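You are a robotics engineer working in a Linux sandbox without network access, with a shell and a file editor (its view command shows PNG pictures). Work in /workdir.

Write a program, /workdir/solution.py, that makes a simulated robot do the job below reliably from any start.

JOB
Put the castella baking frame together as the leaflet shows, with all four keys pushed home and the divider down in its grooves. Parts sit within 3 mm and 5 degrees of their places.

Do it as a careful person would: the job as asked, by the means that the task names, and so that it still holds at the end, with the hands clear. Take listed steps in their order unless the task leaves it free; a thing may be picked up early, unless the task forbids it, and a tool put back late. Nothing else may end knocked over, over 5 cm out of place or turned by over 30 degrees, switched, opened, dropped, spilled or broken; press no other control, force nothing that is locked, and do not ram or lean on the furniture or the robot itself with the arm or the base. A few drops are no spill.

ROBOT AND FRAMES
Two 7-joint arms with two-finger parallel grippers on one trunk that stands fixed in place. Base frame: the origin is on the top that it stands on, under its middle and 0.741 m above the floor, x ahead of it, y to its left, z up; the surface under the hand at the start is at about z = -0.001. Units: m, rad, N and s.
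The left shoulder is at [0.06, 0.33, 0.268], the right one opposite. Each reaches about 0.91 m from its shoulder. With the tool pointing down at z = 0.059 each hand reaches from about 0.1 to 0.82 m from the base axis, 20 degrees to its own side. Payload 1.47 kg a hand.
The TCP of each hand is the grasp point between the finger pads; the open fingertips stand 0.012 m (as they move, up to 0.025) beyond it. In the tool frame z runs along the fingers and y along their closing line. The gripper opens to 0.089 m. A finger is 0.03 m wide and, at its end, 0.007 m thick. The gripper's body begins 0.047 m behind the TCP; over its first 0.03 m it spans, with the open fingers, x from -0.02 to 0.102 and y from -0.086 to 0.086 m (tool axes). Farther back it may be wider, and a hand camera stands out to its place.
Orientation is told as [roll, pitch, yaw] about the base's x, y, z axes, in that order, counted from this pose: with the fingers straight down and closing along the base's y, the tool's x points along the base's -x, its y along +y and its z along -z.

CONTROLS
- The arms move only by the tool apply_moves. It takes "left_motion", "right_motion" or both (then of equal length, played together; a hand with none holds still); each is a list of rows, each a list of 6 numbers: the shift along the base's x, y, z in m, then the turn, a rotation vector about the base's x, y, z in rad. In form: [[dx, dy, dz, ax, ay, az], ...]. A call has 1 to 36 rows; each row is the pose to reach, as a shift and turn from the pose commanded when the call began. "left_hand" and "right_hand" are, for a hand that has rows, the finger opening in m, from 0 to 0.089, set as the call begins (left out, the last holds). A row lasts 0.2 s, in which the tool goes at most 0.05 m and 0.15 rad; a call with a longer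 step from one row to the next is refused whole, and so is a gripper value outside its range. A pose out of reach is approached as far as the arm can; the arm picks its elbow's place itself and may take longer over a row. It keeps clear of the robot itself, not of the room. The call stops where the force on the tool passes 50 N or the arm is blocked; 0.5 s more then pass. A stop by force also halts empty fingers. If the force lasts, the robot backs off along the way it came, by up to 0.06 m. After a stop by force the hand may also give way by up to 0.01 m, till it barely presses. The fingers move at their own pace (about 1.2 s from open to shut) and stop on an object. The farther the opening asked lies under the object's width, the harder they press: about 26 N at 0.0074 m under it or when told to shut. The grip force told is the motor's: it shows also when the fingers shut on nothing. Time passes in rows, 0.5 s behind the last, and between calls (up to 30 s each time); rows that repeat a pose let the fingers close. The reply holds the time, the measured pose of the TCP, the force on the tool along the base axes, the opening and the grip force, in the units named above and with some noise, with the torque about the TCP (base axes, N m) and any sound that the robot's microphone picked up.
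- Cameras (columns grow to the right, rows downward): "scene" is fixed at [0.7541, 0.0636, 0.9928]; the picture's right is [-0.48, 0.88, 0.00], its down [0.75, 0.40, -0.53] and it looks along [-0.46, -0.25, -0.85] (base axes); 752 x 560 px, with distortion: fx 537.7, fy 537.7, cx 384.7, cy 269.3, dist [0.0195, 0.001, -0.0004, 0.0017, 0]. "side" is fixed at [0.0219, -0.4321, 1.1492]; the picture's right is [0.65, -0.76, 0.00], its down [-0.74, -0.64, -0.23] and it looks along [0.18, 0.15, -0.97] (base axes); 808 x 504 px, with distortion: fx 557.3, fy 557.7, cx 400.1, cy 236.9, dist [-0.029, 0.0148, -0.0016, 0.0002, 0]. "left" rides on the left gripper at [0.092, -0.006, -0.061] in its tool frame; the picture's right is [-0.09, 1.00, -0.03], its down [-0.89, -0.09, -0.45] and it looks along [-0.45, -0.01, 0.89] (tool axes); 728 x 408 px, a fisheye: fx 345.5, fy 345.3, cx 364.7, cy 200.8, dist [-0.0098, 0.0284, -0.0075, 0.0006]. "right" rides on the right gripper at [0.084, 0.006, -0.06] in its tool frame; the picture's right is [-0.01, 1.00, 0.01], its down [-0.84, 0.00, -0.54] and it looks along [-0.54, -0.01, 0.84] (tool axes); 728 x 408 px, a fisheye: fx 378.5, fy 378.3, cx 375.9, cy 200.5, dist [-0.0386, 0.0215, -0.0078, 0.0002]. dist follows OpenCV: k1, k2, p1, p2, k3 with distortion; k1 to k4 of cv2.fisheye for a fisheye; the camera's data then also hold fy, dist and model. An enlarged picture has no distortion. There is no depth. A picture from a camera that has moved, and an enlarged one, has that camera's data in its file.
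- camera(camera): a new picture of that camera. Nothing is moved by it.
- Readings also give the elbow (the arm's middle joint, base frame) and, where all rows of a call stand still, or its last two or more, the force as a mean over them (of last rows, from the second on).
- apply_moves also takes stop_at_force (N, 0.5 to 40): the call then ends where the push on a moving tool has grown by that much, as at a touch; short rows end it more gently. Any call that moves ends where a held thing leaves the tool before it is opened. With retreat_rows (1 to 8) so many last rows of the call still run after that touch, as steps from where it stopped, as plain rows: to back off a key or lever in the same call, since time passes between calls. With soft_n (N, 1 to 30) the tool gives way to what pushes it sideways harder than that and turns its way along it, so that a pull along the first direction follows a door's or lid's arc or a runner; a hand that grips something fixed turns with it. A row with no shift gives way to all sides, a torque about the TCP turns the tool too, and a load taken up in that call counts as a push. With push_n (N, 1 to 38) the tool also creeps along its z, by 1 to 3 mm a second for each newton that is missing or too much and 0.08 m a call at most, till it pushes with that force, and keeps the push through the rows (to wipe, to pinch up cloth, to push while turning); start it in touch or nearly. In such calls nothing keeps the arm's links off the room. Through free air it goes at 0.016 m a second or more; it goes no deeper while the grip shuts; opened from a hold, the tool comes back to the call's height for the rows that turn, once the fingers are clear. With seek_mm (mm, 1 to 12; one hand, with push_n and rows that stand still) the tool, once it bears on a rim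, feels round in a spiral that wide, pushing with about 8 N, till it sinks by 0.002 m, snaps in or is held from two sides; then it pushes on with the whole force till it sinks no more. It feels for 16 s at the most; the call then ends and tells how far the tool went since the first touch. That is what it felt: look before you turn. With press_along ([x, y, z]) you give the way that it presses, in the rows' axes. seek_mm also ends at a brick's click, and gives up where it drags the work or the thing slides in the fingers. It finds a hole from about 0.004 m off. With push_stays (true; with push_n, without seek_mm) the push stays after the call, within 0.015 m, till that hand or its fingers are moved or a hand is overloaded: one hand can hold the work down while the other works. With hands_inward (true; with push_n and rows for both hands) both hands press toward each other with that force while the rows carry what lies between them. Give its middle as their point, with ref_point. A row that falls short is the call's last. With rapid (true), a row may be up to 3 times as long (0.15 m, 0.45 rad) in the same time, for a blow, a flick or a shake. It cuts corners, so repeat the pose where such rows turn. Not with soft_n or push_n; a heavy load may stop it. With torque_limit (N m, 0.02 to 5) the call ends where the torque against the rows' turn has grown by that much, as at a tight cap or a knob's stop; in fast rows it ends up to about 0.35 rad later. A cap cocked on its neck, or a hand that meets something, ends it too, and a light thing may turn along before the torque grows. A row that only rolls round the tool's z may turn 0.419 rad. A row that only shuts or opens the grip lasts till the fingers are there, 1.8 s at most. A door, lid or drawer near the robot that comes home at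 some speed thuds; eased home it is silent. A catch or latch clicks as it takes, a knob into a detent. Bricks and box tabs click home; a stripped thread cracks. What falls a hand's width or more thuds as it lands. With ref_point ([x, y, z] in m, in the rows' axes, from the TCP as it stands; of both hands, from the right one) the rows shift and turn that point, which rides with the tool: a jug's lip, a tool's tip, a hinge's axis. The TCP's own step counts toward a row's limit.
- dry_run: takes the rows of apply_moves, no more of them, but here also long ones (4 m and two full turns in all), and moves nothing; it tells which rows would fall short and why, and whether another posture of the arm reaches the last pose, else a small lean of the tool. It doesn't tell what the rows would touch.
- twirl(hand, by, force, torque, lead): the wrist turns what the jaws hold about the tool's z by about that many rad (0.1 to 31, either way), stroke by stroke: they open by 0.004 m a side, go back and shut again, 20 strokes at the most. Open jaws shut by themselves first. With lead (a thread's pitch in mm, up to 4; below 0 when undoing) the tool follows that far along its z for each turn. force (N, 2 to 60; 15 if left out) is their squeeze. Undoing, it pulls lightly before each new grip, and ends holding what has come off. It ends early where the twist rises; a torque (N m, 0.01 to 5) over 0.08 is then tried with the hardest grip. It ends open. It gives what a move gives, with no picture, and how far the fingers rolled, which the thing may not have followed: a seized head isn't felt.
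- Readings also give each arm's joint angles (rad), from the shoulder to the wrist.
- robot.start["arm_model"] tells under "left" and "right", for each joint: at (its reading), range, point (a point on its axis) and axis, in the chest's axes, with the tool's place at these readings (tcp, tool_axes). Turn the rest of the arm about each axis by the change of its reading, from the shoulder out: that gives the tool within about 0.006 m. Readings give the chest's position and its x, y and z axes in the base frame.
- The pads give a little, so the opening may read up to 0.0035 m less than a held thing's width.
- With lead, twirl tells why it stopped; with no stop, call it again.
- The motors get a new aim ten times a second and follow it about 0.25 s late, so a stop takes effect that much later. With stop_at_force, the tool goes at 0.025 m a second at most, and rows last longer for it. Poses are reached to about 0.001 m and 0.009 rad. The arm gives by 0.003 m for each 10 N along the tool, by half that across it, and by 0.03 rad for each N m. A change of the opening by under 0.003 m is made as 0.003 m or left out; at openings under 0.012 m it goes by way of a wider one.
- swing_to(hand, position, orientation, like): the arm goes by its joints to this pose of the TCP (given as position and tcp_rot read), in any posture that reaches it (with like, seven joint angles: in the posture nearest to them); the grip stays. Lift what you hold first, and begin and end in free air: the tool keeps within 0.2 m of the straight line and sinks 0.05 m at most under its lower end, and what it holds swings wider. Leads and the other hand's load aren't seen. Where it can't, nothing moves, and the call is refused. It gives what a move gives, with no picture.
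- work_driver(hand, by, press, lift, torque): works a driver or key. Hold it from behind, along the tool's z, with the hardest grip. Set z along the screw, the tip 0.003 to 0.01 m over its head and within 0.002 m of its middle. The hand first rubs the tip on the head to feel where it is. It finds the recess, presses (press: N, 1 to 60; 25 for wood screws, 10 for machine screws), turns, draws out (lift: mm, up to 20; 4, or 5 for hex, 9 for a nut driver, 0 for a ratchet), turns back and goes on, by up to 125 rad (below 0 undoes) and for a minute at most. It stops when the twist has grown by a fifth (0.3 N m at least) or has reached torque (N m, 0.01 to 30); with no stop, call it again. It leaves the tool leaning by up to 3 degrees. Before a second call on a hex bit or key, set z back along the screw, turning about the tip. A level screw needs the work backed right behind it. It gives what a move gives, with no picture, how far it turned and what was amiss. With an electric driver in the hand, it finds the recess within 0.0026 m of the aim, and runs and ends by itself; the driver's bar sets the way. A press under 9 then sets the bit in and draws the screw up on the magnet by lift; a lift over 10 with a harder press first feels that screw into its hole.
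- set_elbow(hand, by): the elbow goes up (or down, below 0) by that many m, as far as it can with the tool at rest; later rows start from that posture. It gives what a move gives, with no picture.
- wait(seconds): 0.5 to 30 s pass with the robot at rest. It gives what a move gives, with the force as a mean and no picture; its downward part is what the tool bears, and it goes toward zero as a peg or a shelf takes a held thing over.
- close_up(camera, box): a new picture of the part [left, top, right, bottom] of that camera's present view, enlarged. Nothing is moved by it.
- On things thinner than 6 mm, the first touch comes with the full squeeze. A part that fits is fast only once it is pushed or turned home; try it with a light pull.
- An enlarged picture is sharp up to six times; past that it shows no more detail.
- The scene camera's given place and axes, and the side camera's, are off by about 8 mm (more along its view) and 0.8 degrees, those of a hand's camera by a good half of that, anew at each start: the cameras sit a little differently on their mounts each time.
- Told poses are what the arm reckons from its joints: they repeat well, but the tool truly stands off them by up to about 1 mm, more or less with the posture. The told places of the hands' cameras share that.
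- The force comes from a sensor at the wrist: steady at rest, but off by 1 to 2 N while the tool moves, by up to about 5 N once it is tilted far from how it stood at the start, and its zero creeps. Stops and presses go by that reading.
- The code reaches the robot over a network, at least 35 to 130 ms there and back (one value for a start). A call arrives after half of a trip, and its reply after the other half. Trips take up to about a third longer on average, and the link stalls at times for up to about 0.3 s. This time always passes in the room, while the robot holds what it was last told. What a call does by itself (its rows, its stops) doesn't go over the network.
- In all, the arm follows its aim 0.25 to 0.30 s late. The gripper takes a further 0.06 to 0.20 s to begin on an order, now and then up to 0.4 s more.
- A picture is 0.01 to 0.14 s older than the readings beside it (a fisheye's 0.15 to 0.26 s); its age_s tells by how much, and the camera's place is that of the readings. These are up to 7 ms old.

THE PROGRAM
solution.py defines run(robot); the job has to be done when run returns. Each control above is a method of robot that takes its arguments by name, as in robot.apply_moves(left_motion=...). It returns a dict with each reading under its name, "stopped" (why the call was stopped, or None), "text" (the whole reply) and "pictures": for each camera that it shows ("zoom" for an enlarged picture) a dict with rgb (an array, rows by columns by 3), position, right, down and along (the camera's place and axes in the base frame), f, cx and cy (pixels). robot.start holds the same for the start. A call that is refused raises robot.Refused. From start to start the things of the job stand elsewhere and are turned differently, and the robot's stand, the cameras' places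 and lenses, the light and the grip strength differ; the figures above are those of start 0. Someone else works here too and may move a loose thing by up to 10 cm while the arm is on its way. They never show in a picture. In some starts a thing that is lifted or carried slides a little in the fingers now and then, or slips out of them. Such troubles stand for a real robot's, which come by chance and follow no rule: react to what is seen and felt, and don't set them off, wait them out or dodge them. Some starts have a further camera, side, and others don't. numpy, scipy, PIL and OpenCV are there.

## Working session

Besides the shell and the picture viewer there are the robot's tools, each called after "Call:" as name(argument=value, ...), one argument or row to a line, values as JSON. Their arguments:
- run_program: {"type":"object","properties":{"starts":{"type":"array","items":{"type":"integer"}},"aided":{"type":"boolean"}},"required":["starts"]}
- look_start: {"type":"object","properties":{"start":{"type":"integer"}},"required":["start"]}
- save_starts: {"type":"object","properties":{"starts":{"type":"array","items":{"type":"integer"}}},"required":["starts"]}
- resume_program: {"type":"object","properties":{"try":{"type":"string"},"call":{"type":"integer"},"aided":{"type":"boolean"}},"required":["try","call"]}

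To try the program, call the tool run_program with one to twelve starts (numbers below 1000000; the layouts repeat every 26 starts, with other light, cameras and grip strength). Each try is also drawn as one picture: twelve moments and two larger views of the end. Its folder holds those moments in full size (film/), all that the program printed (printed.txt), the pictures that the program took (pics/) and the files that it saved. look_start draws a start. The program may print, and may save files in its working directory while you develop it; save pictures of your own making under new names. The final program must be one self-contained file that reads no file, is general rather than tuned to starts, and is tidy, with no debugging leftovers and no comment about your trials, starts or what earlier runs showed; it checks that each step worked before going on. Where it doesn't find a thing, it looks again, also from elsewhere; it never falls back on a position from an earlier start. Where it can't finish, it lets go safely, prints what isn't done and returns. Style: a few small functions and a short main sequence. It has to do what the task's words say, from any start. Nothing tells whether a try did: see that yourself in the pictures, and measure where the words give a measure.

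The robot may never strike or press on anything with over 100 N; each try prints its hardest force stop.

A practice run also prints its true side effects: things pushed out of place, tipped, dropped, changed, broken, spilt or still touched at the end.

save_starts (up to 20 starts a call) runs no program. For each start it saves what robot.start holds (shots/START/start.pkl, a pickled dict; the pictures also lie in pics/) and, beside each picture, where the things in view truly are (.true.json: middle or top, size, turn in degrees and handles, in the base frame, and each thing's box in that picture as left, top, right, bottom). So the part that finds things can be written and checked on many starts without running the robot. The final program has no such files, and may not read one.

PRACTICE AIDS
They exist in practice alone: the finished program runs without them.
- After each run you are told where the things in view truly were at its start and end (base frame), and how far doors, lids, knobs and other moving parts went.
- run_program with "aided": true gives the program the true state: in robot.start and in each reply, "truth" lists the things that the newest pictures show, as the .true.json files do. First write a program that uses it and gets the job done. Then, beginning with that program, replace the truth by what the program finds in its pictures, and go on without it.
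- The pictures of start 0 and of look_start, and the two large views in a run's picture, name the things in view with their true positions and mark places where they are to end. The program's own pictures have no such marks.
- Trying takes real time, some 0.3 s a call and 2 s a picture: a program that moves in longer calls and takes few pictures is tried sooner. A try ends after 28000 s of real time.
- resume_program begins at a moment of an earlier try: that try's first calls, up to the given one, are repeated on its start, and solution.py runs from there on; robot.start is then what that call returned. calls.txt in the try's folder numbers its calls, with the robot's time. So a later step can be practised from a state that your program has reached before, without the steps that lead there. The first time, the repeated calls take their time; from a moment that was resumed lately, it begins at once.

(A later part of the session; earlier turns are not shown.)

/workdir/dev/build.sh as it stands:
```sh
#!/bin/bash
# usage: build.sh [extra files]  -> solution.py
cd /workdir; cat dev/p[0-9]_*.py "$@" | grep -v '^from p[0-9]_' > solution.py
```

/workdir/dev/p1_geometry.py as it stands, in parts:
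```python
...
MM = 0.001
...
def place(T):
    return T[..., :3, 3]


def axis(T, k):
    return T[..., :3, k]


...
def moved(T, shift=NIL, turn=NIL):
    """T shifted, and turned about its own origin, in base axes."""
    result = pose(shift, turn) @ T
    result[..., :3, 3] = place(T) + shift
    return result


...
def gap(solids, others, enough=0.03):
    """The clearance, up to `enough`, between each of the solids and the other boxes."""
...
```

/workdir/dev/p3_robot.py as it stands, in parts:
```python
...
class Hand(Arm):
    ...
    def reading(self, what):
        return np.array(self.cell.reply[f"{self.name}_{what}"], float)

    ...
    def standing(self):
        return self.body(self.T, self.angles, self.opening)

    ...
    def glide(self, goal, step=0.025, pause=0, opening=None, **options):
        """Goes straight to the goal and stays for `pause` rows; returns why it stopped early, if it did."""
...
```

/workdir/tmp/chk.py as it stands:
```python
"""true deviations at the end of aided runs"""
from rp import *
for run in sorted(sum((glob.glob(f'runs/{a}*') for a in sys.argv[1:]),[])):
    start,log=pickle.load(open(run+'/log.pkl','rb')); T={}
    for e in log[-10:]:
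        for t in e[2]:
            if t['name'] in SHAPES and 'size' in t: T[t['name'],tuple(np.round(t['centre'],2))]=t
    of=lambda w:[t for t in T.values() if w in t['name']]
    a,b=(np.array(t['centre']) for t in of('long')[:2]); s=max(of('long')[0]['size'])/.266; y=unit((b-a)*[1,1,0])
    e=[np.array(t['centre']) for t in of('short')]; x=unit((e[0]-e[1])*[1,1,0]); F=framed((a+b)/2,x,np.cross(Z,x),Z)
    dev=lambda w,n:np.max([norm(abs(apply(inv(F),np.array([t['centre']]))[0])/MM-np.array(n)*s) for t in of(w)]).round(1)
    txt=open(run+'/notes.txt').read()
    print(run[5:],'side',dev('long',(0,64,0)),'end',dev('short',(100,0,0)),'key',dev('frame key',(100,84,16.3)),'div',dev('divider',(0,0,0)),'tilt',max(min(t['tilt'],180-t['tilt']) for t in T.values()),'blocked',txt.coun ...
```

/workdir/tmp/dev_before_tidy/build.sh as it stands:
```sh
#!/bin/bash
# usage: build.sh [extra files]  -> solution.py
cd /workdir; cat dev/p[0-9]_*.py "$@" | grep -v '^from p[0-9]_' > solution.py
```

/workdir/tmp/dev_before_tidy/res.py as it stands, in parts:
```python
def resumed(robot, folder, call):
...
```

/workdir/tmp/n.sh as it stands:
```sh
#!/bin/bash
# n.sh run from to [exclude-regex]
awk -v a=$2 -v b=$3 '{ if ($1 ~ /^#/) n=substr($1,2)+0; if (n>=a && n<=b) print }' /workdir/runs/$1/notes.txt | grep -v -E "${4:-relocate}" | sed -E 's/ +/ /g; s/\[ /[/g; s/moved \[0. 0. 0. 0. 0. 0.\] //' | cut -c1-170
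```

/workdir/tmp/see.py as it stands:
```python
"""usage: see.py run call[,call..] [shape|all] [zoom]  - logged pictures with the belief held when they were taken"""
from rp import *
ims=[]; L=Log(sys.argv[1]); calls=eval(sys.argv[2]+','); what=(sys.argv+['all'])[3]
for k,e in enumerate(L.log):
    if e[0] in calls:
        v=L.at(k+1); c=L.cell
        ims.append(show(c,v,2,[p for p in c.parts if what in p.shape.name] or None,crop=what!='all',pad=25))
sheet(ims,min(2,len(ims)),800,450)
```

Call:
run_program(
  starts=[215,218,219,220,221,222,223,224,225,226],
  aided=true,
)

```text
start 215: the program ran to its end; ended at 631 s after 361 calls; force stops 0; side effects: none; picture: runs/039_start215/film.png
truly, at the start (base frame, m): long frame side middle [0.491, -0.199, 0.036], turned 4.0 degrees; short frame end middle [0.276, -0.152, 0.036], turned -16.0 degrees; long frame side middle [0.83, -0.316, 0.036], turned 111.0 degrees; loaf divider middle [0.238, -0.137, 0.036], turned 152.0 degrees; frame key middle [0.09, -0.207, 0.05], turned -19.0 degrees; frame key middle [0.109, -0.154, 0.05], turned -19.0 degrees; short frame end middle [0.494, -0.282, 0.036], turned -67.0 degrees; frame key middle [0.128, -0.1, 0.05], turned -19.0 degrees; frame key middle [0.147, -0.047, 0.05], turned -19.0 degrees; leaflet middle [0.383, -0.445, 0.124], turned 165.0 degrees; green prep board middle [0.486, -0.177, -0.003], turned 167.0 degrees; bag sealer power button middle [0.289, -0.832, 0.131], slid to -0.0 (shut 0.0, open 0.004)
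truly, at the end (base frame, m): long frame side middle [0.375, -0.109, 0.036], turned -104.0 degrees; short frame end middle [0.411, -0.214, 0.036], turned 76.0 degrees; long frame side middle [0.493, -0.138, 0.036], turned 76.0 degrees; loaf divider middle [0.434, -0.123, 0.036], turned -104.0 degrees; frame key middle [0.488, -0.233, 0.052], turned -104.0 degrees; frame key middle [0.534, -0.052, 0.052], turned -104.0 degrees; short frame end middle [0.457, -0.033, 0.036], turned -104.0 degrees; frame key middle [0.333, -0.195, 0.052], turned 76.0 degrees; frame key middle [0.379, -0.013, 0.052], turned 76.0 degrees; leaflet middle [0.383, -0.445, 0.124], turned 165.0 degrees; bag sealer power button middle [0.289, -0.832, 0.131], slid to -0.0 (shut 0.0, open 0.004); open biscuit bag middle [0.059, -0.735, 0.111], turned -122.0 degrees; bag sealer arm middle [0.282, -0.968, 0.25], turned to -0.0 degrees (shut 0.0, open 24.0)
truly, parts that move: bag sealer power button slides from 0 (shut) to 4 (open) mm: -0 at the start, -0 to -0 on the way, -0 at the end; bag sealer arm turns from 0 (shut) to 24 (open) degrees: -0 at the start, -0 to -0 on the way, -0 at the end
Setback: a short end slipped out of the left hand.
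The frame is together.
calls 361 pictures 86 real 1061 cpu 80

start 218: the program ran to its end; ended at 576 s after 317 calls; force stops 0; side effects: none; picture: runs/039_start218/film.png
truly, at the start (base frame, m): long frame side middle [0.492, -0.209, 0.041], turned -179.0 degrees; short frame end middle [0.383, -0.124, 0.041], turned 107.0 degrees; long frame side middle [0.838, -0.155, 0.041], turned -177.0 degrees; loaf divider middle [0.236, -0.07, 0.041], turned -176.0 degrees; frame key middle [0.174, -0.17, 0.056], turned 5.0 degrees; frame key middle [0.168, -0.108, 0.056], turned 5.0 degrees; short frame end middle [0.623, -0.086, 0.041], turned -100.0 degrees; frame key middle [0.163, -0.047, 0.056], turned 5.0 degrees; frame key middle [0.158, 0.014, 0.056], turned 5.0 degrees; leaflet middle [0.484, -0.35, 0.126], turned 178.0 degrees; green prep board middle [0.509, -0.07, -0.001], turned 178.0 degrees; bag sealer power button middle [0.46, -0.749, 0.133], slid to -0.0 (shut 0.0, open 0.004); key holder middle [0.166, -0.081, 0.029], turned 5.0 degrees; open biscuit bag middle [0.248, -0.724, 0.114], turned -98.0 degrees
truly, at the end (base frame, m): long frame side middle [0.47, -0.064, 0.041], turned -1.0 degrees; short frame end middle [0.37, 0.004, 0.041], turned 179.0 degrees; long frame side middle [0.473, 0.067, 0.041], turned 179.0 degrees; loaf divider middle [0.472, 0.001, 0.041], turned -1.0 degrees; frame key middle [0.571, -0.087, 0.058], turned 179.0 degrees; frame key middle [0.372, 0.091, 0.058], turned -1.0 degrees; short frame end middle [0.573, -0.001, 0.041], turned -1.0 degrees; frame key middle [0.367, -0.082, 0.058], turned 178.0 degrees; frame key middle [0.575, 0.086, 0.058], turned -1.0 degrees; leaflet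 middle [0.484, -0.35, 0.126], turned 178.0 degrees; open biscuit bag middle [0.248, -0.724, 0.114], turned -98.0 degrees; bag sealer power button middle [0.46, -0.749, 0.133], slid to -0.0 (shut 0.0, open 0.004)
truly, parts that move: bag sealer power button slides from 0 (shut) to 4 (open) mm: -0 at the start, -0 to -0 on the way, -0 at the end
The frame is together.
calls 317 pictures 75 real 987 cpu 69

start 219: the program ran to its end; ended at 5714 s after 2442 calls; force stops 0; side effects: none; picture: runs/039_start219/film.png
truly, at the start (base frame, m): long frame side middle [0.62, -0.166, 0.042], turned -114.0 degrees; short frame end middle [0.32, -0.124, 0.042], turned 3.0 degrees; long frame side middle [0.852, -0.242, 0.042], turned 97.0 degrees; loaf divider middle [0.272, -0.139, 0.042], turned -8.0 degrees; frame key middle [0.17, -0.199, 0.057], turned -10.0 degrees; frame key middle [0.164, -0.14, 0.057], turned -12.0 degrees; short frame end middle [0.573, -0.184, 0.042], turned -23.0 degrees; frame key middle [0.177, -0.08, 0.057], turned -12.0 degrees; frame key middle [0.19, -0.019, 0.057], turned -12.0 degrees; open biscuit bag middle [0.154, -0.748, 0.116], turned 93.0 degrees; bag sealer power button middle [0.383, -0.81, 0.134], slid to -0.0 (shut 0.0, open 0.004); open biscuit bag middle [0.14, -0.848, 0.116], turned -103.0 degrees; bag sealer arm middle [0.385, -0.946, 0.253], turned to -0.0 degrees (shut 0.0, open 24.0); green prep board middle [0.531, -0.146, 0.0], turned 170.0 degrees; leaflet middle [0.48, -0.421, 0.127], turned 170.0 degrees; wrapping cloth middle [-0.094, -0.81, 0.105], its own corners [[-0.175, -0.639, 0.105], [-0.231, -0.93, 0.105], [-0.022, -0.976, 0.105], [0.034, -0.685, 0.105]], 100% lying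 open
truly, at the end (base frame, m): long frame side middle [0.493, -0.047, 0.042], turned 169.0 degrees; short frame end middle [0.381, -0.093, 0.042], turned -11.0 degrees; long frame side middle [0.469, -0.176, 0.042], turned -11.0 degrees; loaf divider middle [0.481, -0.112, 0.042], turned -11.0 degrees; frame key middle [0.397, -0.007, 0.059], turned -11.0 degrees; frame key middle [0.597, -0.045, 0.059], turned -11.0 degrees; short frame end middle [0.581, -0.13, 0.042], turned 169.0 degrees; frame key middle [0.365, -0.178, 0.059], turned 169.0 degrees; frame key middle [0.564, -0.215, 0.059], turned 169.0 degrees; leaflet middle [0.48, -0.421, 0.127], turned 170.0 degrees; open biscuit bag middle [0.154, -0.748, 0.116], turned 93.0 degrees; bag sealer power button middle [0.383, -0.81, 0.134], slid to -0.0 (shut 0.0, open 0.004)
truly, parts that move: bag sealer power button slides from 0 (shut) to 4 (open) mm: -0 at the start, -0 to -0 on the way, -0 at the end; bag sealer arm turns from 0 (shut) to 24 (open) degrees: -0 at the start, -0 to -0 on the way, -0 at the end; packing bench first top drawer slides from 0 (shut) to 328 (open) mm: 0 at the start, 0 to 0 on the way, 0 at the end
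Setback: a long side is nowhere to be seen.
Setback: a divider is nowhere to be seen.
Setback: a long side is nowhere to be seen.
Setback: a short end is nowhere to be seen.
Setback: a long side is nowhere to be seen.
Setback: a short end is nowhere to be seen.
Setback: a long side is nowhere to be seen.
Setback: a long side is nowhere to be seen.
Setback: a short end is nowhere to be seen.
Setback: a short end is nowhere to be seen.
Setback: a divider is nowhere to be seen.
Setback: a long side is nowhere to be seen.
Setback: a short end is nowhere to be seen.
Not in place: short end, short end, long side, key, key, key, key, divider.
calls 2442 pictures 775 real 8009 cpu 1491

start 220: the program ran to its end; ended at 655 s after 353 calls; force stops 0; side effects: none; picture: runs/039_start220/film.png
truly, at the start (base frame, m): long frame side middle [0.517, -0.022, 0.045], turned 15.0 degrees; short frame end middle [0.313, -0.042, 0.045], turned -160.0 degrees; long frame side middle [0.788, -0.057, 0.045], turned -74.0 degrees; loaf divider middle [0.263, -0.024, 0.045], turned 21.0 degrees; frame key middle [0.223, -0.142, 0.059], turned 26.0 degrees; frame key middle [0.198, -0.091, 0.059], turned 26.0 degrees; short frame end middle [0.677, 0.026, 0.045], turned -18.0 degrees; frame key middle [0.174, -0.04, 0.059], turned 26.0 degrees; frame key middle [0.149, 0.011, 0.059], turned 26.0 degrees; leaflet middle [0.558, -0.259, 0.133], turned -172.0 degrees; green prep board middle [0.518, 0.018, 0.006], turned -172.0 degrees; key holder middle [0.188, -0.069, 0.034], turned 26.0 degrees; bag sealer power button middle [0.589, -0.658, 0.14], slid to -0.0 (shut 0.0, open 0.004)
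truly, at the end (base frame, m): long frame side middle [0.402, 0.001, 0.045], turned -82.0 degrees; short frame end middle [0.476, -0.083, 0.045], turned 98.0 degrees; long frame side middle [0.522, 0.019, 0.045], turned 98.0 degrees; loaf divider middle [0.462, 0.01, 0.045], turned 98.0 degrees; frame key middle [0.528, 0.114, 0.06], turned -81.0 degrees; frame key middle [0.554, -0.072, 0.06], turned -81.0 degrees; short frame end middle [0.449, 0.102, 0.045], turned 98.0 degrees; frame key middle [0.397, -0.094, 0.06], turned 99.0 degrees; frame key middle [0.37, 0.09, 0.06], turned 98.0 degrees; leaflet middle [0.558, -0.259, 0.133], turned -172.0 degrees; open biscuit bag middle [0.326, -0.674, 0.121], turned -64.0 degrees
truly, parts that move: bag sealer power button slides from 0 (shut) to 4 (open) mm: -0 at the start, -0 to -0 on the way, -0 at the end
Setback: a long side is nowhere to be seen.
The frame is together.
calls 353 pictures 91 real 1095 cpu 84

start 221: the program ran to its end; ended at 530 s after 300 calls; force stops 0; side effects: none; picture: runs/039_start221/film.png
truly, at the start (base frame, m): long frame side middle [0.53, 0.0, 0.042], turned 21.0 degrees; short frame end middle [0.464, 0.053, 0.042], turned -75.0 degrees; long frame side middle [0.81, 0.144, 0.042], turned 113.0 degrees; loaf divider middle [0.287, -0.04, 0.042], turned 177.0 degrees; frame key middle [0.186, -0.152, 0.057], turned 4.0 degrees; frame key middle [0.182, -0.088, 0.057], turned 4.0 degrees; short frame end middle [0.686, -0.032, 0.042], turned -89.0 degrees; frame key middle [0.177, -0.024, 0.057], turned 4.0 degrees; frame key middle [0.172, 0.04, 0.057], turned 4.0 degrees; green prep board middle [0.521, 0.062, -0.001], turned -166.0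 degrees; leaflet middle [0.589, -0.209, 0.125], turned -166.0 degrees; key holder middle [0.179, -0.06, 0.03], turned 4.0 degrees
truly, at the end (base frame, m): long frame side middle [0.531, -0.001, 0.042], turned 21.0 degrees; short frame end middle [0.407, 0.025, 0.042], turned -159.0 degrees; long frame side middle [0.482, 0.127, 0.042], turned -159.0 degrees; loaf divider middle [0.506, 0.063, 0.042], turned -159.0 degrees; frame key middle [0.375, 0.109, 0.059], turned 21.0 degrees; frame key middle [0.637, 0.017, 0.059], turned -159.0 degrees; short frame end middle [0.605, 0.101, 0.042], turned 21.0 degrees; frame key middle [0.439, -0.059, 0.059], turned -159.0 degrees; frame key middle [0.573, 0.186, 0.059], turned 21.0 degrees; open biscuit bag middle [0.404, -0.659, 0.114], turned -56.0 degrees; leaflet middle [0.589, -0.209, 0.125], turned -166.0 degrees; bag sealer power button middle [0.662, -0.603, 0.133], slid to -0.0 (shut 0.0, open 0.004)
truly, parts that move: bag sealer power button slides from 0 (shut) to 4 (open) mm: -0 at the start, -0 to -0 on the way, -0 at the end
The frame is together.
calls 300 pictures 73 real 927 cpu 63

start 222: the program ran to its end; ended at 651 s after 357 calls; force stops 0; side effects: none; picture: runs/039_start222/film.png
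truly, at the start (base frame, m): long frame side middle [0.352, -0.207, 0.04], turned 169.0 degrees; short frame end middle [0.354, -0.313, 0.04], turned 89.0 degrees; long frame side middle [0.462, 0.185, 0.04], turned 2.0 degrees; loaf divider middle [0.33, -0.366, 0.04], turned -90.0 degrees; frame key middle [0.412, -0.478, 0.054], turned 93.0 degrees; frame key middle [0.353, -0.481, 0.054], turned 93.0 degrees; short frame end middle [0.355, -0.101, 0.04], turned -80.0 degrees; frame key middle [0.295, -0.484, 0.054], turned 93.0 degrees; frame key middle [0.237, -0.486, 0.054], turned 93.0 degrees; leaflet middle [0.613, -0.162, 0.127], turned -97.0 degrees; key holder middle [0.328, -0.482, 0.03], turned 93.0 degrees; green prep board middle [0.336, -0.128, 0.0], turned -97.0 degrees
truly, at the end (base frame, m): long frame side middle [0.373, -0.051, 0.04], turned -7.0 degrees; short frame end middle [0.286, 0.024, 0.04], turned 173.0 degrees; long frame side middle [0.389, 0.073, 0.04], turned 173.0 degrees; loaf divider middle [0.381, 0.011, 0.04], turned -7.0 degrees; frame key middle [0.486, 0.08, 0.056], turned -7.0 degrees; frame key middle [0.296, 0.105, 0.056], turned -7.0 degrees; short frame end middle [0.477, -0.001, 0.04], turned -7.0 degrees; frame key middle [0.275, -0.057, 0.056], turned 173.0 degrees; frame key middle [0.467, -0.083, 0.056], turned 172.0 degrees; key holder middle [0.327, -0.482, 0.03], turned 93.0 degrees
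Setback: a key is not where it was.
The frame is together.
calls 357 pictures 86 real 1090 cpu 83

start 223: the program ran to its end; ended at 2134 s after 1228 calls; force stops 0; side effects: none; picture: runs/039_start223/film.png
truly, at the start (base frame, m): long frame side middle [0.426, 0.031, 0.041], turned -84.0 degrees; short frame end middle [0.377, -0.011, 0.041], turned 13.0 degrees; long frame side middle [0.885, 0.082, 0.041], turned 29.0 degrees; loaf divider middle [0.295, -0.01, 0.041], turned -170.0 degrees; frame key middle [0.195, 0.058, 0.056], turned -168.0 degrees; frame key middle [0.208, -0.005, 0.056], turned -168.0 degrees; short frame end middle [0.702, 0.034, 0.041], turned 0.0 degrees; frame key middle [0.221, -0.069, 0.056], turned -168.0 degrees; frame key middle [0.233, -0.132, 0.056], turned -168.0 degrees; key holder middle [0.213, -0.033, 0.029], turned -168.0 degrees; leaflet middle [0.598, -0.224, 0.124], turned -170.0 degrees; green prep board middle [0.552, 0.052, -0.003], turned -170.0 degrees
truly, at the end (base frame, m): long frame side middle [0.288, 0.002, 0.041], turned -73.0 degrees; short frame end middle [0.384, 0.143, 0.041], turned -73.0 degrees; long frame side middle [0.885, 0.082, 0.041], turned 29.0 degrees; loaf divider middle [0.277, -0.013, 0.041], turned -163.0 degrees; frame key middle [0.195, 0.058, 0.056], turned -168.0 degrees; frame key middle [0.208, -0.005, 0.056], turned -168.0 degrees; short frame end middle [0.702, 0.034, 0.041], turned 0.0 degrees; frame key middle [0.221, -0.069, 0.056], turned -168.0 degrees; frame key middle [0.233, -0.132, 0.056], turned -168.0 degrees; open biscuit bag middle [0.463, -0.638, 0.112], turned -89.0 degrees; leaflet middle [0.598, -0.224, 0.124],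 turned -170.0 degrees; bag sealer power button middle [0.64, -0.623, 0.131], slid to -0.0 (shut 0.0, open 0.004)
truly, parts that move: bag sealer power button slides from 0 (shut) to 4 (open) mm: -0 at the start, -0 to -0 on the way, -0 at the end
Setback: a short end does not go home.
Setback: the fingers did not close on the long side.
Setback: the fingers did not close on the long side.
Setback: the fingers did not close on the long side.
Setback: the fingers did not close on the long side.
Setback: the short end has been moved.
Setback: the fingers did not close on the long side.
Setback: the fingers did not close on the long side.
Setback: the fingers did not close on the long side.
Setback: the short end has been moved.
Setback: the fingers did not close on the long side.
Setback: the fingers did not close on the long side.
Setback: the fingers did not close on the long side.
Not in place: short end, short end, long side, key, key, key, key, divider.
calls 1228 pictures 290 real 3607 cpu 211

start 224: the program ran to its end; ended at 1041 s after 548 calls; force stops 0; side effects: none; picture: runs/039_start224/film.png
truly, at the start (base frame, m): long frame side middle [0.52, -0.057, 0.036], turned 64.0 degrees; short frame end middle [0.324, -0.081, 0.036], turned -149.0 degrees; long frame side middle [0.857, -0.136, 0.036], turned 73.0 degrees; loaf divider middle [0.258, -0.063, 0.036], turned -162.0 degrees; frame key middle [0.176, -0.196, 0.049], turned -4.0 degrees; frame key middle [0.173, -0.114, 0.05], turned -5.0 degrees; short frame end middle [0.707, -0.107, 0.036], turned -151.0 degrees; frame key middle [0.167, -0.071, 0.049], turned 11.0 degrees; frame key middle [0.184, -0.02, 0.05], turned 4.0 degrees; key holder middle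 [0.19, -0.107, 0.026], turned 4.0 degrees; leaflet middle [0.539, -0.351, 0.125], turned 179.0 degrees; green prep board middle [0.516, -0.07, -0.002], turned 179.0 degrees
truly, at the end (base frame, m): long frame side middle [0.414, -0.026, 0.036], turned -91.0 degrees; short frame end middle [0.476, 0.066, 0.036], turned 89.0 degrees; long frame side middle [0.534, -0.028, 0.036], turned 89.0 degrees; loaf divider middle [0.474, -0.027, 0.036], turned -91.0 degrees; frame key middle [0.555, 0.065, 0.052], turned -91.0 degrees; frame key middle [0.394, -0.118, 0.052], turned 87.0 degrees; short frame end middle [0.473, -0.119, 0.036], turned -91.0 degrees; frame key middle [0.397, 0.067, 0.052], turned 87.0 degrees; frame key middle [0.551, -0.121, 0.052], turned -93.0 degrees; leaflet middle [0.539, -0.351, 0.125], turned 179.0 degrees; open biscuit bag middle [0.223, -0.716, 0.114], turned 65.0 degrees; bag sealer power button middle [0.474, -0.749, 0.132], slid to -0.0 (shut 0.0, open 0.004)
truly, parts that move: bag sealer power button slides from 0 (shut) to 4 (open) mm: -0 at the start, -0 to -0 on the way, -0 at the end
Setback: a key is not where it was.
Setback: a key is not where it was.
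Setback: a key is nowhere to be seen.
Setback: a key is nowhere to be seen.
The frame is together.
calls 548 pictures 146 real 1637 cpu 165

start 225: the program ran to its end; ended at 683 s after 386 calls; force stops 0; side effects: none; picture: runs/039_start225/film.png
truly, at the start (base frame, m): long frame side middle [0.508, 0.02, 0.046], turned -10.0 degrees; short frame end middle [0.334, -0.038, 0.046], turned 7.0 degrees; long frame side middle [0.799, 0.024, 0.046], turned -42.0 degrees; loaf divider middle [0.246, -0.028, 0.046], turned -149.0 degrees; frame key middle [0.118, 0.007, 0.061], turned -160.0 degrees; frame key middle [0.14, -0.053, 0.061], turned -160.0 degrees; short frame end middle [0.676, -0.031, 0.046], turned 107.0 degrees; frame key middle [0.162, -0.114, 0.061], turned -160.0 degrees; frame key middle [0.185, -0.174, 0.061], turned -160.0 degrees; leaflet middle [0.561, -0.239, 0.13], turned -168.0 degrees; green prep board middle [0.502, 0.034, 0.003], turned -168.0 degrees; key holder middle [0.15, -0.08, 0.034], turned -160.0 degrees
truly, at the end (base frame, m): long frame side middle [0.403, -0.003, 0.046], turned -78.0 degrees; short frame end middle [0.492, -0.092, 0.046], turned -78.0 degrees; long frame side middle [0.537, 0.026, 0.046], turned 103.0 degrees; loaf divider middle [0.47, 0.011, 0.046], turned -77.0 degrees; frame key middle [0.358, 0.096, 0.064], turned 102.0 degrees; frame key middle [0.581, -0.073, 0.064], turned -77.0 degrees; short frame end middle [0.447, 0.116, 0.046], turned -77.0 degrees; frame key middle [0.535, 0.135, 0.064], turned -79.0 degrees; frame key middle [0.404, -0.112, 0.064], turned 102.0 degrees; open biscuit bag middle [0.362, -0.651, 0.118], turned -84.0 degrees; bag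 sealer power button middle [0.62, -0.636, 0.137], slid to -0.0 (shut 0.0, open 0.004); open biscuit bag middle [0.369, -0.78, 0.118], turned -67.0 degrees; leaflet middle [0.561, -0.239, 0.13], turned -168.0 degrees
truly, parts that move: bag sealer power button slides from 0 (shut) to 4 (open) mm: -0 at the start, -0 to -0 on the way, -0 at the end
Setback: a long side slipped out of the left hand.
Setback: a divider slipped out of the left hand.
The frame is together.
calls 386 pictures 97 real 1173 cpu 98

start 226: the program ran to its end; ended at 603 s after 326 calls; force stops 0; side effects: none; picture: runs/039_start226/film.png
truly, at the start (base frame, m): long frame side middle [0.479, -0.076, 0.043], turned 65.0 degrees; short frame end middle [0.397, -0.079, 0.043], turned 161.0 degrees; long frame side middle [0.397, 0.394, 0.043], turned 97.0 degrees; loaf divider middle [0.392, -0.255, 0.043], turned 77.0 degrees; frame key middle [0.502, -0.331, 0.057], turned 103.0 degrees; frame key middle [0.444, -0.345, 0.057], turned 103.0 degrees; short frame end middle [0.412, 0.201, 0.043], turned 86.0 degrees; frame key middle [0.386, -0.358, 0.057], turned 103.0 degrees; frame key middle [0.327, -0.371, 0.057], turned 103.0 degrees; key holder middle [0.418, -0.351, 0.032], turned 103.0 degrees; green prep board middle [0.378, 0.016, 0.002], turned -88.0 degrees; leaflet middle [0.657, 0.024, 0.129], turned -88.0 degrees
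truly, at the end (base frame, m): long frame side middle [0.393, 0.098, 0.043], turned -178.0 degrees; short frame end middle [0.493, 0.038, 0.043], turned 2.0 degrees; long frame side middle [0.397, -0.03, 0.043], turned 2.0 degrees; loaf divider middle [0.395, 0.033, 0.043], turned 2.0 degrees; frame key middle [0.491, 0.122, 0.059], turned 2.0 degrees; frame key middle [0.299, -0.053, 0.059], turned -178.0 degrees; short frame end middle [0.296, 0.031, 0.043], turned -178.0 degrees; frame key middle [0.294, 0.115, 0.059], turned 2.0 degrees; frame key middle [0.496, -0.046, 0.059], turned -178.0 degrees
The frame is together.
calls 326 pictures 75 real 1021 cpu 64
```

```bash
cd /workdir; python tmp/chk.py 039 2>&1 | cut -c1-120; bash tmp/n.sh 039_start223 0 190 relocate | grep -v 'look ' | cut -c1-170 | head -90
```

```text
039_start215 side 0.8 end 0.6 key 1.8 div 0.5 tilt 0 blocked 0 astray 0 setbacks 1 thud 0
039_start218 side 0.3 end 0.3 key 1.6 div 0.7 tilt 0 blocked 0 astray 0 setbacks 0 thud 0
039_start219 side 0.4 end 0.2 key 2.0 div 0.5 tilt 0 blocked 0 astray 0 setbacks 46 thud 0
039_start220 side 0.8 end 0.8 key 1.7 div 0.0 tilt 0 blocked 0 astray 0 setbacks 1 thud 0
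039_start221 side 0.7 end 0.5 key 2.0 div 0.5 tilt 0 blocked 0 astray 0 setbacks 0 thud 0
039_start222 side 0.7 end 0.9 key 1.7 div 0.0 tilt 0 blocked 0 astray 0 setbacks 1 thud 0
039_start223 side 280.6 end 120.5 key 268.7 div 318.6 tilt 0 blocked 0 astray 0 setbacks 13 thud 0
039_start224 side 0.6 end 1.0 key 1.8 div 0.0 tilt 0 blocked 0 astray 0 setbacks 4 thud 0
039_start225 side 0.5 end 0.7 key 2.3 div 0.5 tilt 0 blocked 0 astray 0 setbacks 2 thud 0
039_start226 side 1.0 end 0.8 key 1.9 div 1.0 tilt 0 blocked 0 astray 0 setbacks 0 thud 0
#29 found long side [0.88 0.08 0.04] [0. 0. 1.] 0.742
#29 found key holder [0.21 -0.03 0.03] [0. 0. 1.] 0.731
#29 found short end [0.38 -0.01 0.04] [0. 0. 1.] 0.877
#29 found short end [0.7 0.03 0.04] [0. 0. 1.] 0.809
#29 found divider [0.29 -0.01 0.04] [0. 0. 1.] 0.774
#41 found key [0.19 0.06 0.06] [0. 0. 1.] 0.772
#41 found key [0.22 -0.07 0.06] [0. 0. 1.] 0.748
#41 found key [0.21 -0. 0.06] [0. 0. 1.] 0.802
#41 found key [0.23 -0.13 0.06] [0. 0. 1.] 0.718
#62 key 0.764 [0. 0. 1.] [-1.8 1.3 -0.1 -3.8 0. ]
#62 key 0.701 [0. 0. 1.] [-1.2 1.2 -0.3 5.8 0. ]
#62 key 0.796 [0. -0. 1.] [-1.9 0.6 -0.1 -1.3 0. ]
#62 key 0.76 [-0.01 0.02 1. ] [-0.4 0.3 -0.4 2.2 0. ]
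#62 site 0.906 38 [0.5 0.03 0.04] [0.98 0.17 0. ]
#62 site 0.967 37.8 [0.4 0.02 0.04] [0.98 0.17 0. ]
#62 site 1.26 38.2 [0.51 0.08 0.04] [0.98 0.17 0. ]
#62 site 1.39 37.9 [0.48 0.03 0.04] [-0.98 -0.17 0. ]
#62 lift long side left 2.15 0.0303 [0. 0. 0.03] [0. 0. -1.]
#67 long side moved [-0.3 -0.4 0. 0. 0. 0.7] sup 1.00/62 err [-1.4 -0.4 -0.5 0.2 0. ]
#70 grip long side 0.0192 0.0193 [0. -0.4 0.2]
#74 long side moved [-0.6 -0.1 -0.2 -4.4 -5.8 0.5] sup 1.00/25 err [-0.5 -0.1 -0.2 -0.3 1. ]
#76 set down [0.75 -0.16 0.19 0.21 -2.98 -2.84]
#78 lift short end left 2.15 0.0303 [0. 0. 0.03] [0. 0. -1.]
#80 short end moved [0.5 -0.6 0. 0. 0. 1.1] sup 0.99/104 err [0.1 -0.3 -0.5 -0.3 0. ]
#83 grip short end 0.0195 0.0193 [0. -0.5 0. ]
#87 short end moved [-1.2 -0.1 -0.7 -3.1 18.8 -2.1] sup 0.97/56 err [-1.6 -0.1 -1. 0.2 0. ]
#89 set down [-0.11 -0.09 0.31 -0.58 5.01 3.33]
#91 joint left 8.37 [0.06 0. 0.02] [-0.52 0. -0.85] [-0.09 0. 0.03] [0. 0. -1.]
#95 long side moved [0.6 0.9 0. 0. 0. -3.9] sup 0.93/170 err [-1.1 1.4 -0.5 -0.2 0. ]
#95 short end moved [0.4 1.2 0. 0. 0. 2.3] sup 0.90/170 err [-0.4 1.7 -0.5 0.1 0. ]
#98 long side moved [-0.1 -0.9 0. 0. 0. 1. ] sup 1.00/45 err [-1.1 0.5 -0.5 -0.2 0. ]
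#101 grip long side 0.0195 0.0193 [-0.4 -0.1 0.2]
#105 short end moved [0. -3.1 0. 0. 0. -0.4] sup 0.86/101 err [-0.3 -2.4 -0.5 0.1 0. ]
#108 grip short end 0.0195 0.0193 [-0.4 -0.1 -0.3]
#109 slid False [0.5 0.27 0.21 -1.68 -0.29 0.38] [-0.3 0.3 0. ] [-0.5 0. 0. ]
#110 STOP apply_moves stopped in row 6 (left hand): the force on the tool changed by as much as was asked; the commanded pose now lies on the row's line, as far along as 
#110 slid True [46.93 7.56 0.61 -0.16 -9.16 1.38] [0.5 -0.1 -0.7] [-1.4 -0.2 0.5]
#118 long side moved [0. 0.1 0. 0. 0. 0.1] sup 0.89/203 err [-0.1 0.4 -0.5 0.2 0. ]
#118 short end moved [10. 3.2 0. 0. 0. 7.5] sup 0.90/170 err [0.4 1. -0.5 0.3 0. ]
#118 home [2.78 75.62 0. ]
#118 joint left 8.37 [0.06 0. 0.02] [-0.52 0. -0.85] [-0.09 0. 0.03] [0. 0. -1.]
#122 long side moved [-0.7 1. 0. 0. 0. -1.1] sup 0.94/154 err [-0.8 1.4 -0.5 0.2 0. ]
#122 short end moved [-0.6 0.5 0. 0. 0. -1.7] sup 0.89/170 err [-0.2 1.5 -0.5 0.2 0. ]
#124 long side moved [-0.3 -1.3 0. 0. 0. 0.9] sup 0.97/46 err [-1.1 0.1 -0.5 0.2 0. ]
#127 grip long side 0.0195 0.0193 [-0.3 0.2 0.2]
#130 short end moved [1. -2. 0. 0. 0. 2.6] sup 0.91/100 err [0.8 -0.5 -0.5 0.3 0. ]
#133 grip short end 0.0195 0.0193 [0.1 -0.3 -0.6]
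#134 slid False [0.35 -0.44 0.31 -3.71 1.36 0.91] [-0.5 -0.2 -0.5] [-0.3 0.4 0. ]
#135 STOP apply_moves stopped in row 10 (left hand): the force on the tool changed by as much as was asked; the commanded pose now lies on the row's line, as far along as
#135 slid True [39.93 7.43 0.61 -2.66 -4.53 -7.1 ] [0. 0.3 -0.2] [-1.3 -0.5 0.1]
#143 long side moved [0.1 0.6 0. 0. 0. 3. ] sup 0.92/202 err [0.1 1.1 -0.5 0.6 0. ]
#143 short end moved [8.1 2.8 0. 0. 0. -1.9] sup 0.95/170 err [-0.3 0.5 -0.5 -0.2 0. ]
#143 home [0.45 68.74 0. ]
#143 joint left 8.37 [0.06 0. 0.02] [-0.52 0. -0.85] [-0.09 0. 0.03] [0. 0. -1.]
#147 long side moved [-0.9 -0.4 0. 0. 0. -2.9] sup 0.93/160 err [-0.8 0.7 -0.5 0.4 0. ]
#147 short end moved [-0.9 -0.9 0. 0. 0. -2.9] sup 0.98/170 err [-1.2 -0.4 -0.5 -0.4 0. ]
#149 long side moved [-0. 0. 0. 0. 0. -1.6] sup 0.99/71 err [-0.8 0.7 -0.5 0.3 0. ]
#152 grip long side 0.0195 0.0193 [-0.1 0. 0. ]
#155 short end moved [2.1 -0.3 0. 0. 0. 7. ] sup 0.85/102 err [0.9 -0.7 -0.5 0. 0. ]
#158 grip short end 0.0195 0.0193 [-0.3 -0.2 -0.2]
#159 slid False [-0.06 -0.34 -0.29 -0.56 2.95 -3.74] [-0.4 -0.2 -0.7] [-0.6 0.2 -0.2]
#160 STOP apply_moves stopped in row 8 (left hand): the force on the tool changed by as much as was asked; the commanded pose now lies on the row's line, as far along as 
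#160 slid True [39.47 7.99 0.11 -0.93 -4.25 -1.7 ] [-0.1 0.1 -0.6] [-1.5 0.1 0. ]
#168 long side moved [-0.2 0.6 0. 0. 0. 4.5] sup 0.91/203 err [-1.1 0.7 -0.5 0.6 0. ]
#168 short end moved [6.8 2.2 0. 0. 0. -2.8] sup 0.90/170 err [-1.3 0.5 -0.5 0.5 0. ]
#168 home [0.08 68.19 0. ]
#168 joint left 8.37 [0.06 0. 0.02] [-0.52 0. -0.85] [-0.09 0. 0.03] [0. 0. -1.]
#172 long side moved [-0.9 0.2 0. 0. 0. -2.4] sup 0.91/161 err [-2. 1. -0.5 0.5 0. ]
#172 short end moved [-0.1 0.4 0. 0. 0. -1.9] sup 0.93/170 err [-1.4 0.9 -0.5 0.4 0. ]
#174 long side moved [0.7 -0.5 0. 0. 0. -2.3] sup 1.00/71 err [-1.3 0.5 -0.5 0.3 0. ]
#177 grip long side 0.0192 0.0193 [-0.4 0.2 -0.1]
#180 short end moved [2.4 -1.2 0. 0. 0. -2.8] sup 0.88/102 err [1. -0.3 -0.5 0.3 0. ]
#183 grip short end 0.0195 0.0193 [-0.6 0. -0.3]
#184 slid False [-0.09 0.15 0.51 -1.32 -2.27 2.51] [-0.6 0.2 0. ] [-0.5 0.4 -0.1]
#185 STOP apply_moves stopped in row 7 (left hand): the force on the tool changed by as much as was asked; the commanded pose now lies on the row's line, as far along as 
#185 slid True [40.46 7.53 0.41 0.71 -3.94 -2.54] [0.2 0.6 -0.5] [-1.3 -0.5 0. ]
```

View /workdir/runs/039_start223/film.png

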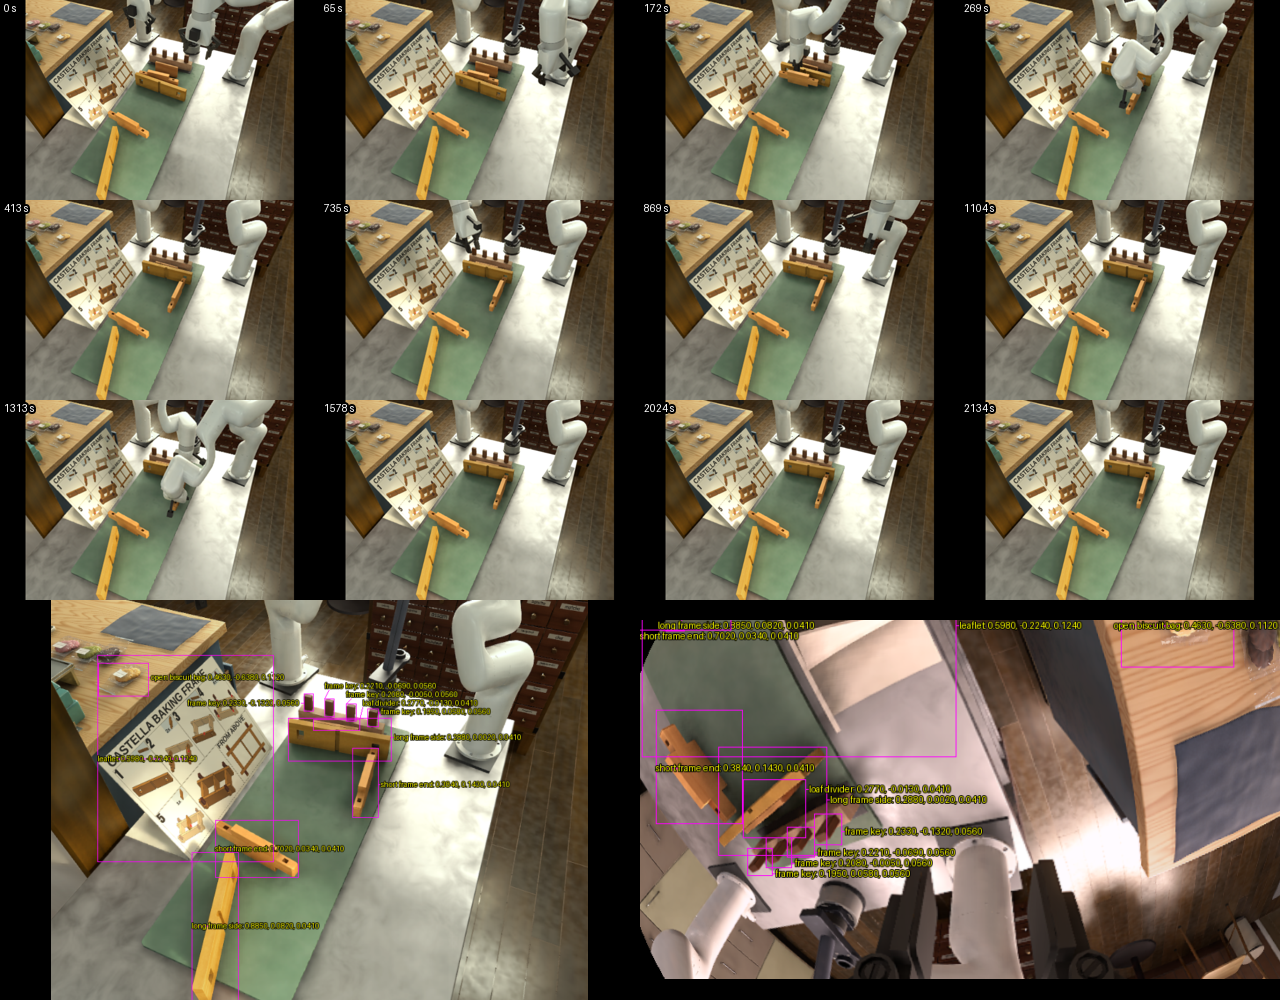

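```bash
cd /workdir && sed -n '102,119p' runs/039_start223/calls.txt | cut -c1-330; grep '#110 STOP' runs/039_start223/notes.txt; bash tmp/n.sh 039_start223 205 330 relocate | grep -v -E 'look |sup .* err|  key|key 0' | cut -c1-200 | head -40; python tmp/see.py 039_start223 98,105,118,130
```

```text
102 210.9 s apply_moves
103 213.1 s swing_to
104 214.6 s swing_to
105 214.7 s camera
106 216.8 s apply_moves
107 219.0 s apply_moves
108 220.4 s apply_moves
109 221.2 s apply_moves
110 222.9 s apply_moves
111 224.1 s apply_moves
112 225.3 s apply_moves
113 227.1 s apply_moves
114 228.9 s apply_moves
115 231.1 s swing_to
116 233.3 s swing_to
117 235.5 s swing_to
118 235.6 s camera
119 238.0 s swing_to
#110 STOP apply_moves stopped in row 6 (left hand): the force on the tool changed by as much as was asked; the commanded pose now lies on the row's line, as far along as the tool got
#208 grip short end 0.0195 0.0193 [-0.1 0.3 -0.3]
#209 slid False [0.22 -0.08 -0.19 -2.13 -2.45 -2.24] [-0.3 -0.1 -0.4] [-0.6 0.1 0. ]
#210 STOP apply_moves stopped in row 8 (left hand): the force on the tool changed by as much as was asked; the commanded pose now lies on the row's line, as far along as 
#210 slid True [37.79 7.76 0.11 -1.3 -2.28 -7.76] [-0.1 0.9 -0.5] [-1.2 -1.1 0.4]
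#218 home [0.77 68.7 0. ]
#218 SETBACK assemble join
Setback: a short end does not go home.
#239 joint left 8.37 [0.06 0. 0.02] [-0.52 0. -0.85] [-0.09 0. 0.03] [0. 0. -1.]
#246 grip long side 0.0195 0.0193 [-0.5 0.1 0.3]
#252 grip short end 0.0195 0.0193 [-0.5 0. -0.4]
#253 slid False [0.35 0.58 0.21 -0.19 0.98 -1.82] [-0.4 -0.2 -0.4] [-0.5 0.1 0.2]
#254 STOP apply_moves stopped in row 8 (left hand): the force on the tool changed by as much as was asked; the commanded pose now lies on the row's line, as far along as 
#254 slid True [38.42 8.31 0.51 -0.7 -5.24 1.22] [0.8 0.3 -0.4] [-2.1 -0.5 0.4]
#262 home [1.32 68.87 0. ]
#262 joint left 8.37 [0.06 0. 0.02] [-0.52 0. -0.85] [-0.09 0. 0.03] [0. 0. -1.]
#271 grip long side 0.0195 0.0193 [-0.6 -0.1 0.1]
#277 grip short end 0.0195 0.0193 [-0.4 0.3 -0.4]
#278 slid False [0.01 -0.41 0.01 -2.96 -2.62 -3.66] [-0.6 0.1 -0.5] [-0.7 0.2 -0.1]
#279 STOP apply_moves stopped in row 8 (left hand): the force on the tool changed by as much as was asked; the commanded pose now lies on the row's line, as far along as 
#279 slid True [40.46 8.49 0.11 2.45 -3.59 -4.79] [0.3 0.4 -0.4] [-1.5 -0.7 0.5]
#287 home [-0.58 68.47 0. ]
#287 joint left 8.37 [0.06 0. 0.02] [-0.52 0. -0.85] [-0.09 0. 0.03] [0. 0. -1.]
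#296 grip long side 0.0195 0.0193 [-0.3 -0.2 0.2]
#302 grip short end 0.0192 0.0193 [-0.5 0.3 0.4]
#303 slid False [0.3 0.49 0.41 2.08 -1.6 2.02] [-0.7 -0.2 0. ] [-0.6 0.6 0.1]
#304 STOP apply_moves stopped in row 7 (left hand): the force on the tool changed by as much as was asked; the commanded pose now lies on the row's line, as far along as 
#304 slid True [40.13 8.21 0.31 -0.64 -5.24 2.11] [0.7 0.4 -0.4] [-1.9 -0.1 0.1]
#312 home [-0.16 68.45 0. ]
#312 joint left 7.48 [0.05 0. 0.03] [0. 0. -1.] [-0.02 0. 0.03] [0. 0. -1.]
#321 grip long side 0.0299 0.0193 [-1.1 -0.1 -0.2]
#322 SETBACK assemble join slide_home take
Setback: the fingers did not close on the long side.
```

View /workdir/tmp/a.jpg

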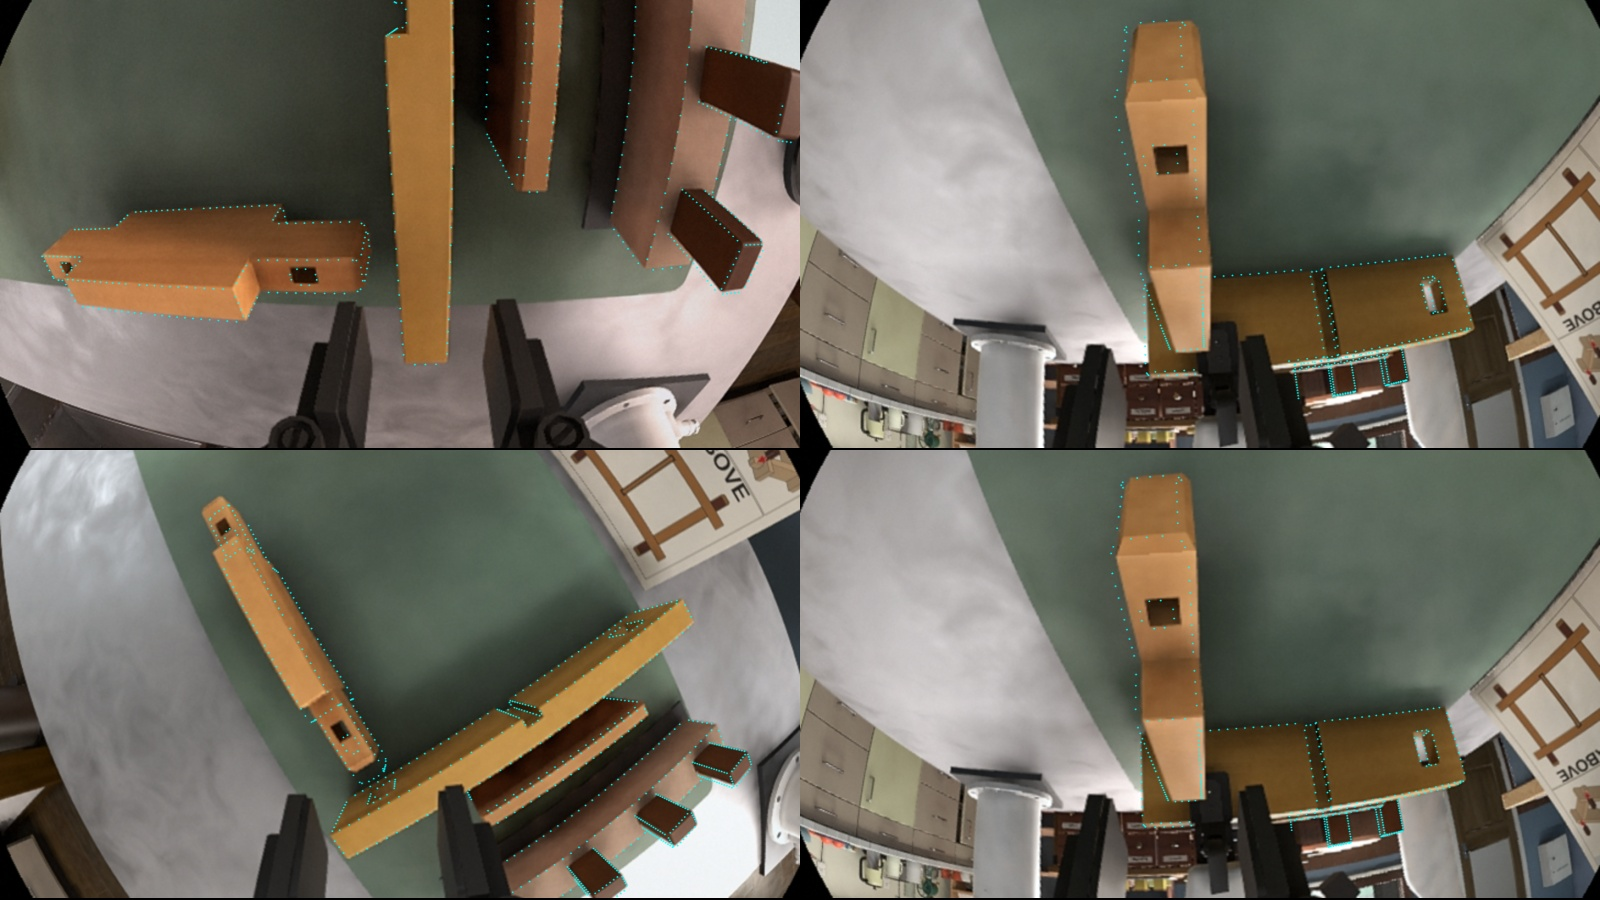

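```bash
cd /workdir && cat dev/res.py dev/x9.py; cat > dev/x10.py <<'EOF'


def run(robot):
    cell = resumed(robot, '039_start223', 109)
    h, o = cell.hands
    def tell(w):
        a, b = h.standing(), o.standing()
        g = np.array([[gap(a[i:i + 1], b[j:j + 1], 0.1) for j in range(len(b))] for i in range(len(a))])
        print(w, place(h.T) / MM, h.angles, h.reading('ft_force'), h.reading('wrist_torque'), o.reading('ft_force'), place(o.T) / MM, 'gap', round(g.min() / MM), np.unravel_index(g.argmin(), g.shape), cell.reply['stopped'])
    tell('start'); print(o.angles)
    for k in range(6):
        h.glide(moved(h.aim, -0.004 * axis(cell.base.T, 1)), 0.002, stop_at_force=7); tell(k)
    robot.close_up(camera='scene', box=[250, 0, 700, 340])
    robot.camera(camera='right')
    robot.camera(camera='left')
EOF
```

```text
def resumed(robot, folder, call):
    start, log = pickle.load(open(f'/workdir/runs/{folder}/log.pkl', 'rb'))
    now, robot.start = robot.start, start
    robot.robot.start = start
    cell = Cell(robot)
    restore(cell, [e for e in log if e[0] <= call][-1][3])
    cell.reply = now
    for h in cell.hands:
        if h.load:
            h.width, h.loose_width = h.opening, h.opening + 0.018
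    if cell.base:
        cell.site = np.concatenate([seat.zone(cell) for seat in (*WALLS, MIDDLE)])
    DBG['calls'] = call
    return cell


def _run(robot):
    run, call = ('034_start37', 51) if robot.start['t'] < 200 else ('034_start68', 251)
    cell = resumed(robot, run, call)
    hand = cell.hands[1]
    hand.aim = hand.T
    z0 = hand.T[2, 3]
    hand.glide(moved(hand.aim, -0.04 * Z), 0.0012, stop_at_force=3)
    print('sunk', (z0 - hand.T[2, 3]) / MM, hand.reading('ft_force'), hand.reading('wrist_torque'), hand.opening, cell.reply['stopped'])
    robot.camera(camera='right')
    B = hand.standing()
    print('trunk', (gap(B[:, None], TRUNK) / MM).round(), 'col', (gap(B[:, None], hand.column) / MM).round())
    for p in cell.parts:
        g = gap(B[:, None], cell.bulk([p]))
        if g.min() < 0.02:
            m, h = p.shape.bulk[0, 3:] * cell.scale
            C = apply(p.T, m + h * np.hstack(choices(*[(-1, 1)] * 3)))
            print(p.shape.name, true_error(p), (g / MM).round(1)[:10], *((apply(inv(hand.T), C[np.argsort(-C[:, 2])[:4]]) - fingertip(hand.opening) * Z) / MM).round(1))
```

```bash
cd /workdir && sed -i 's/^def run(robot)/def _run(robot)/' dev/x10.py && sed -i 's/    tell(.start.); print/    h.aim, o.aim = h.T, o.T\n&/' dev/x10.py && dev/build.sh dev/dbg.py dev/res.py dev/x10.py
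```

```text
(no output)
```

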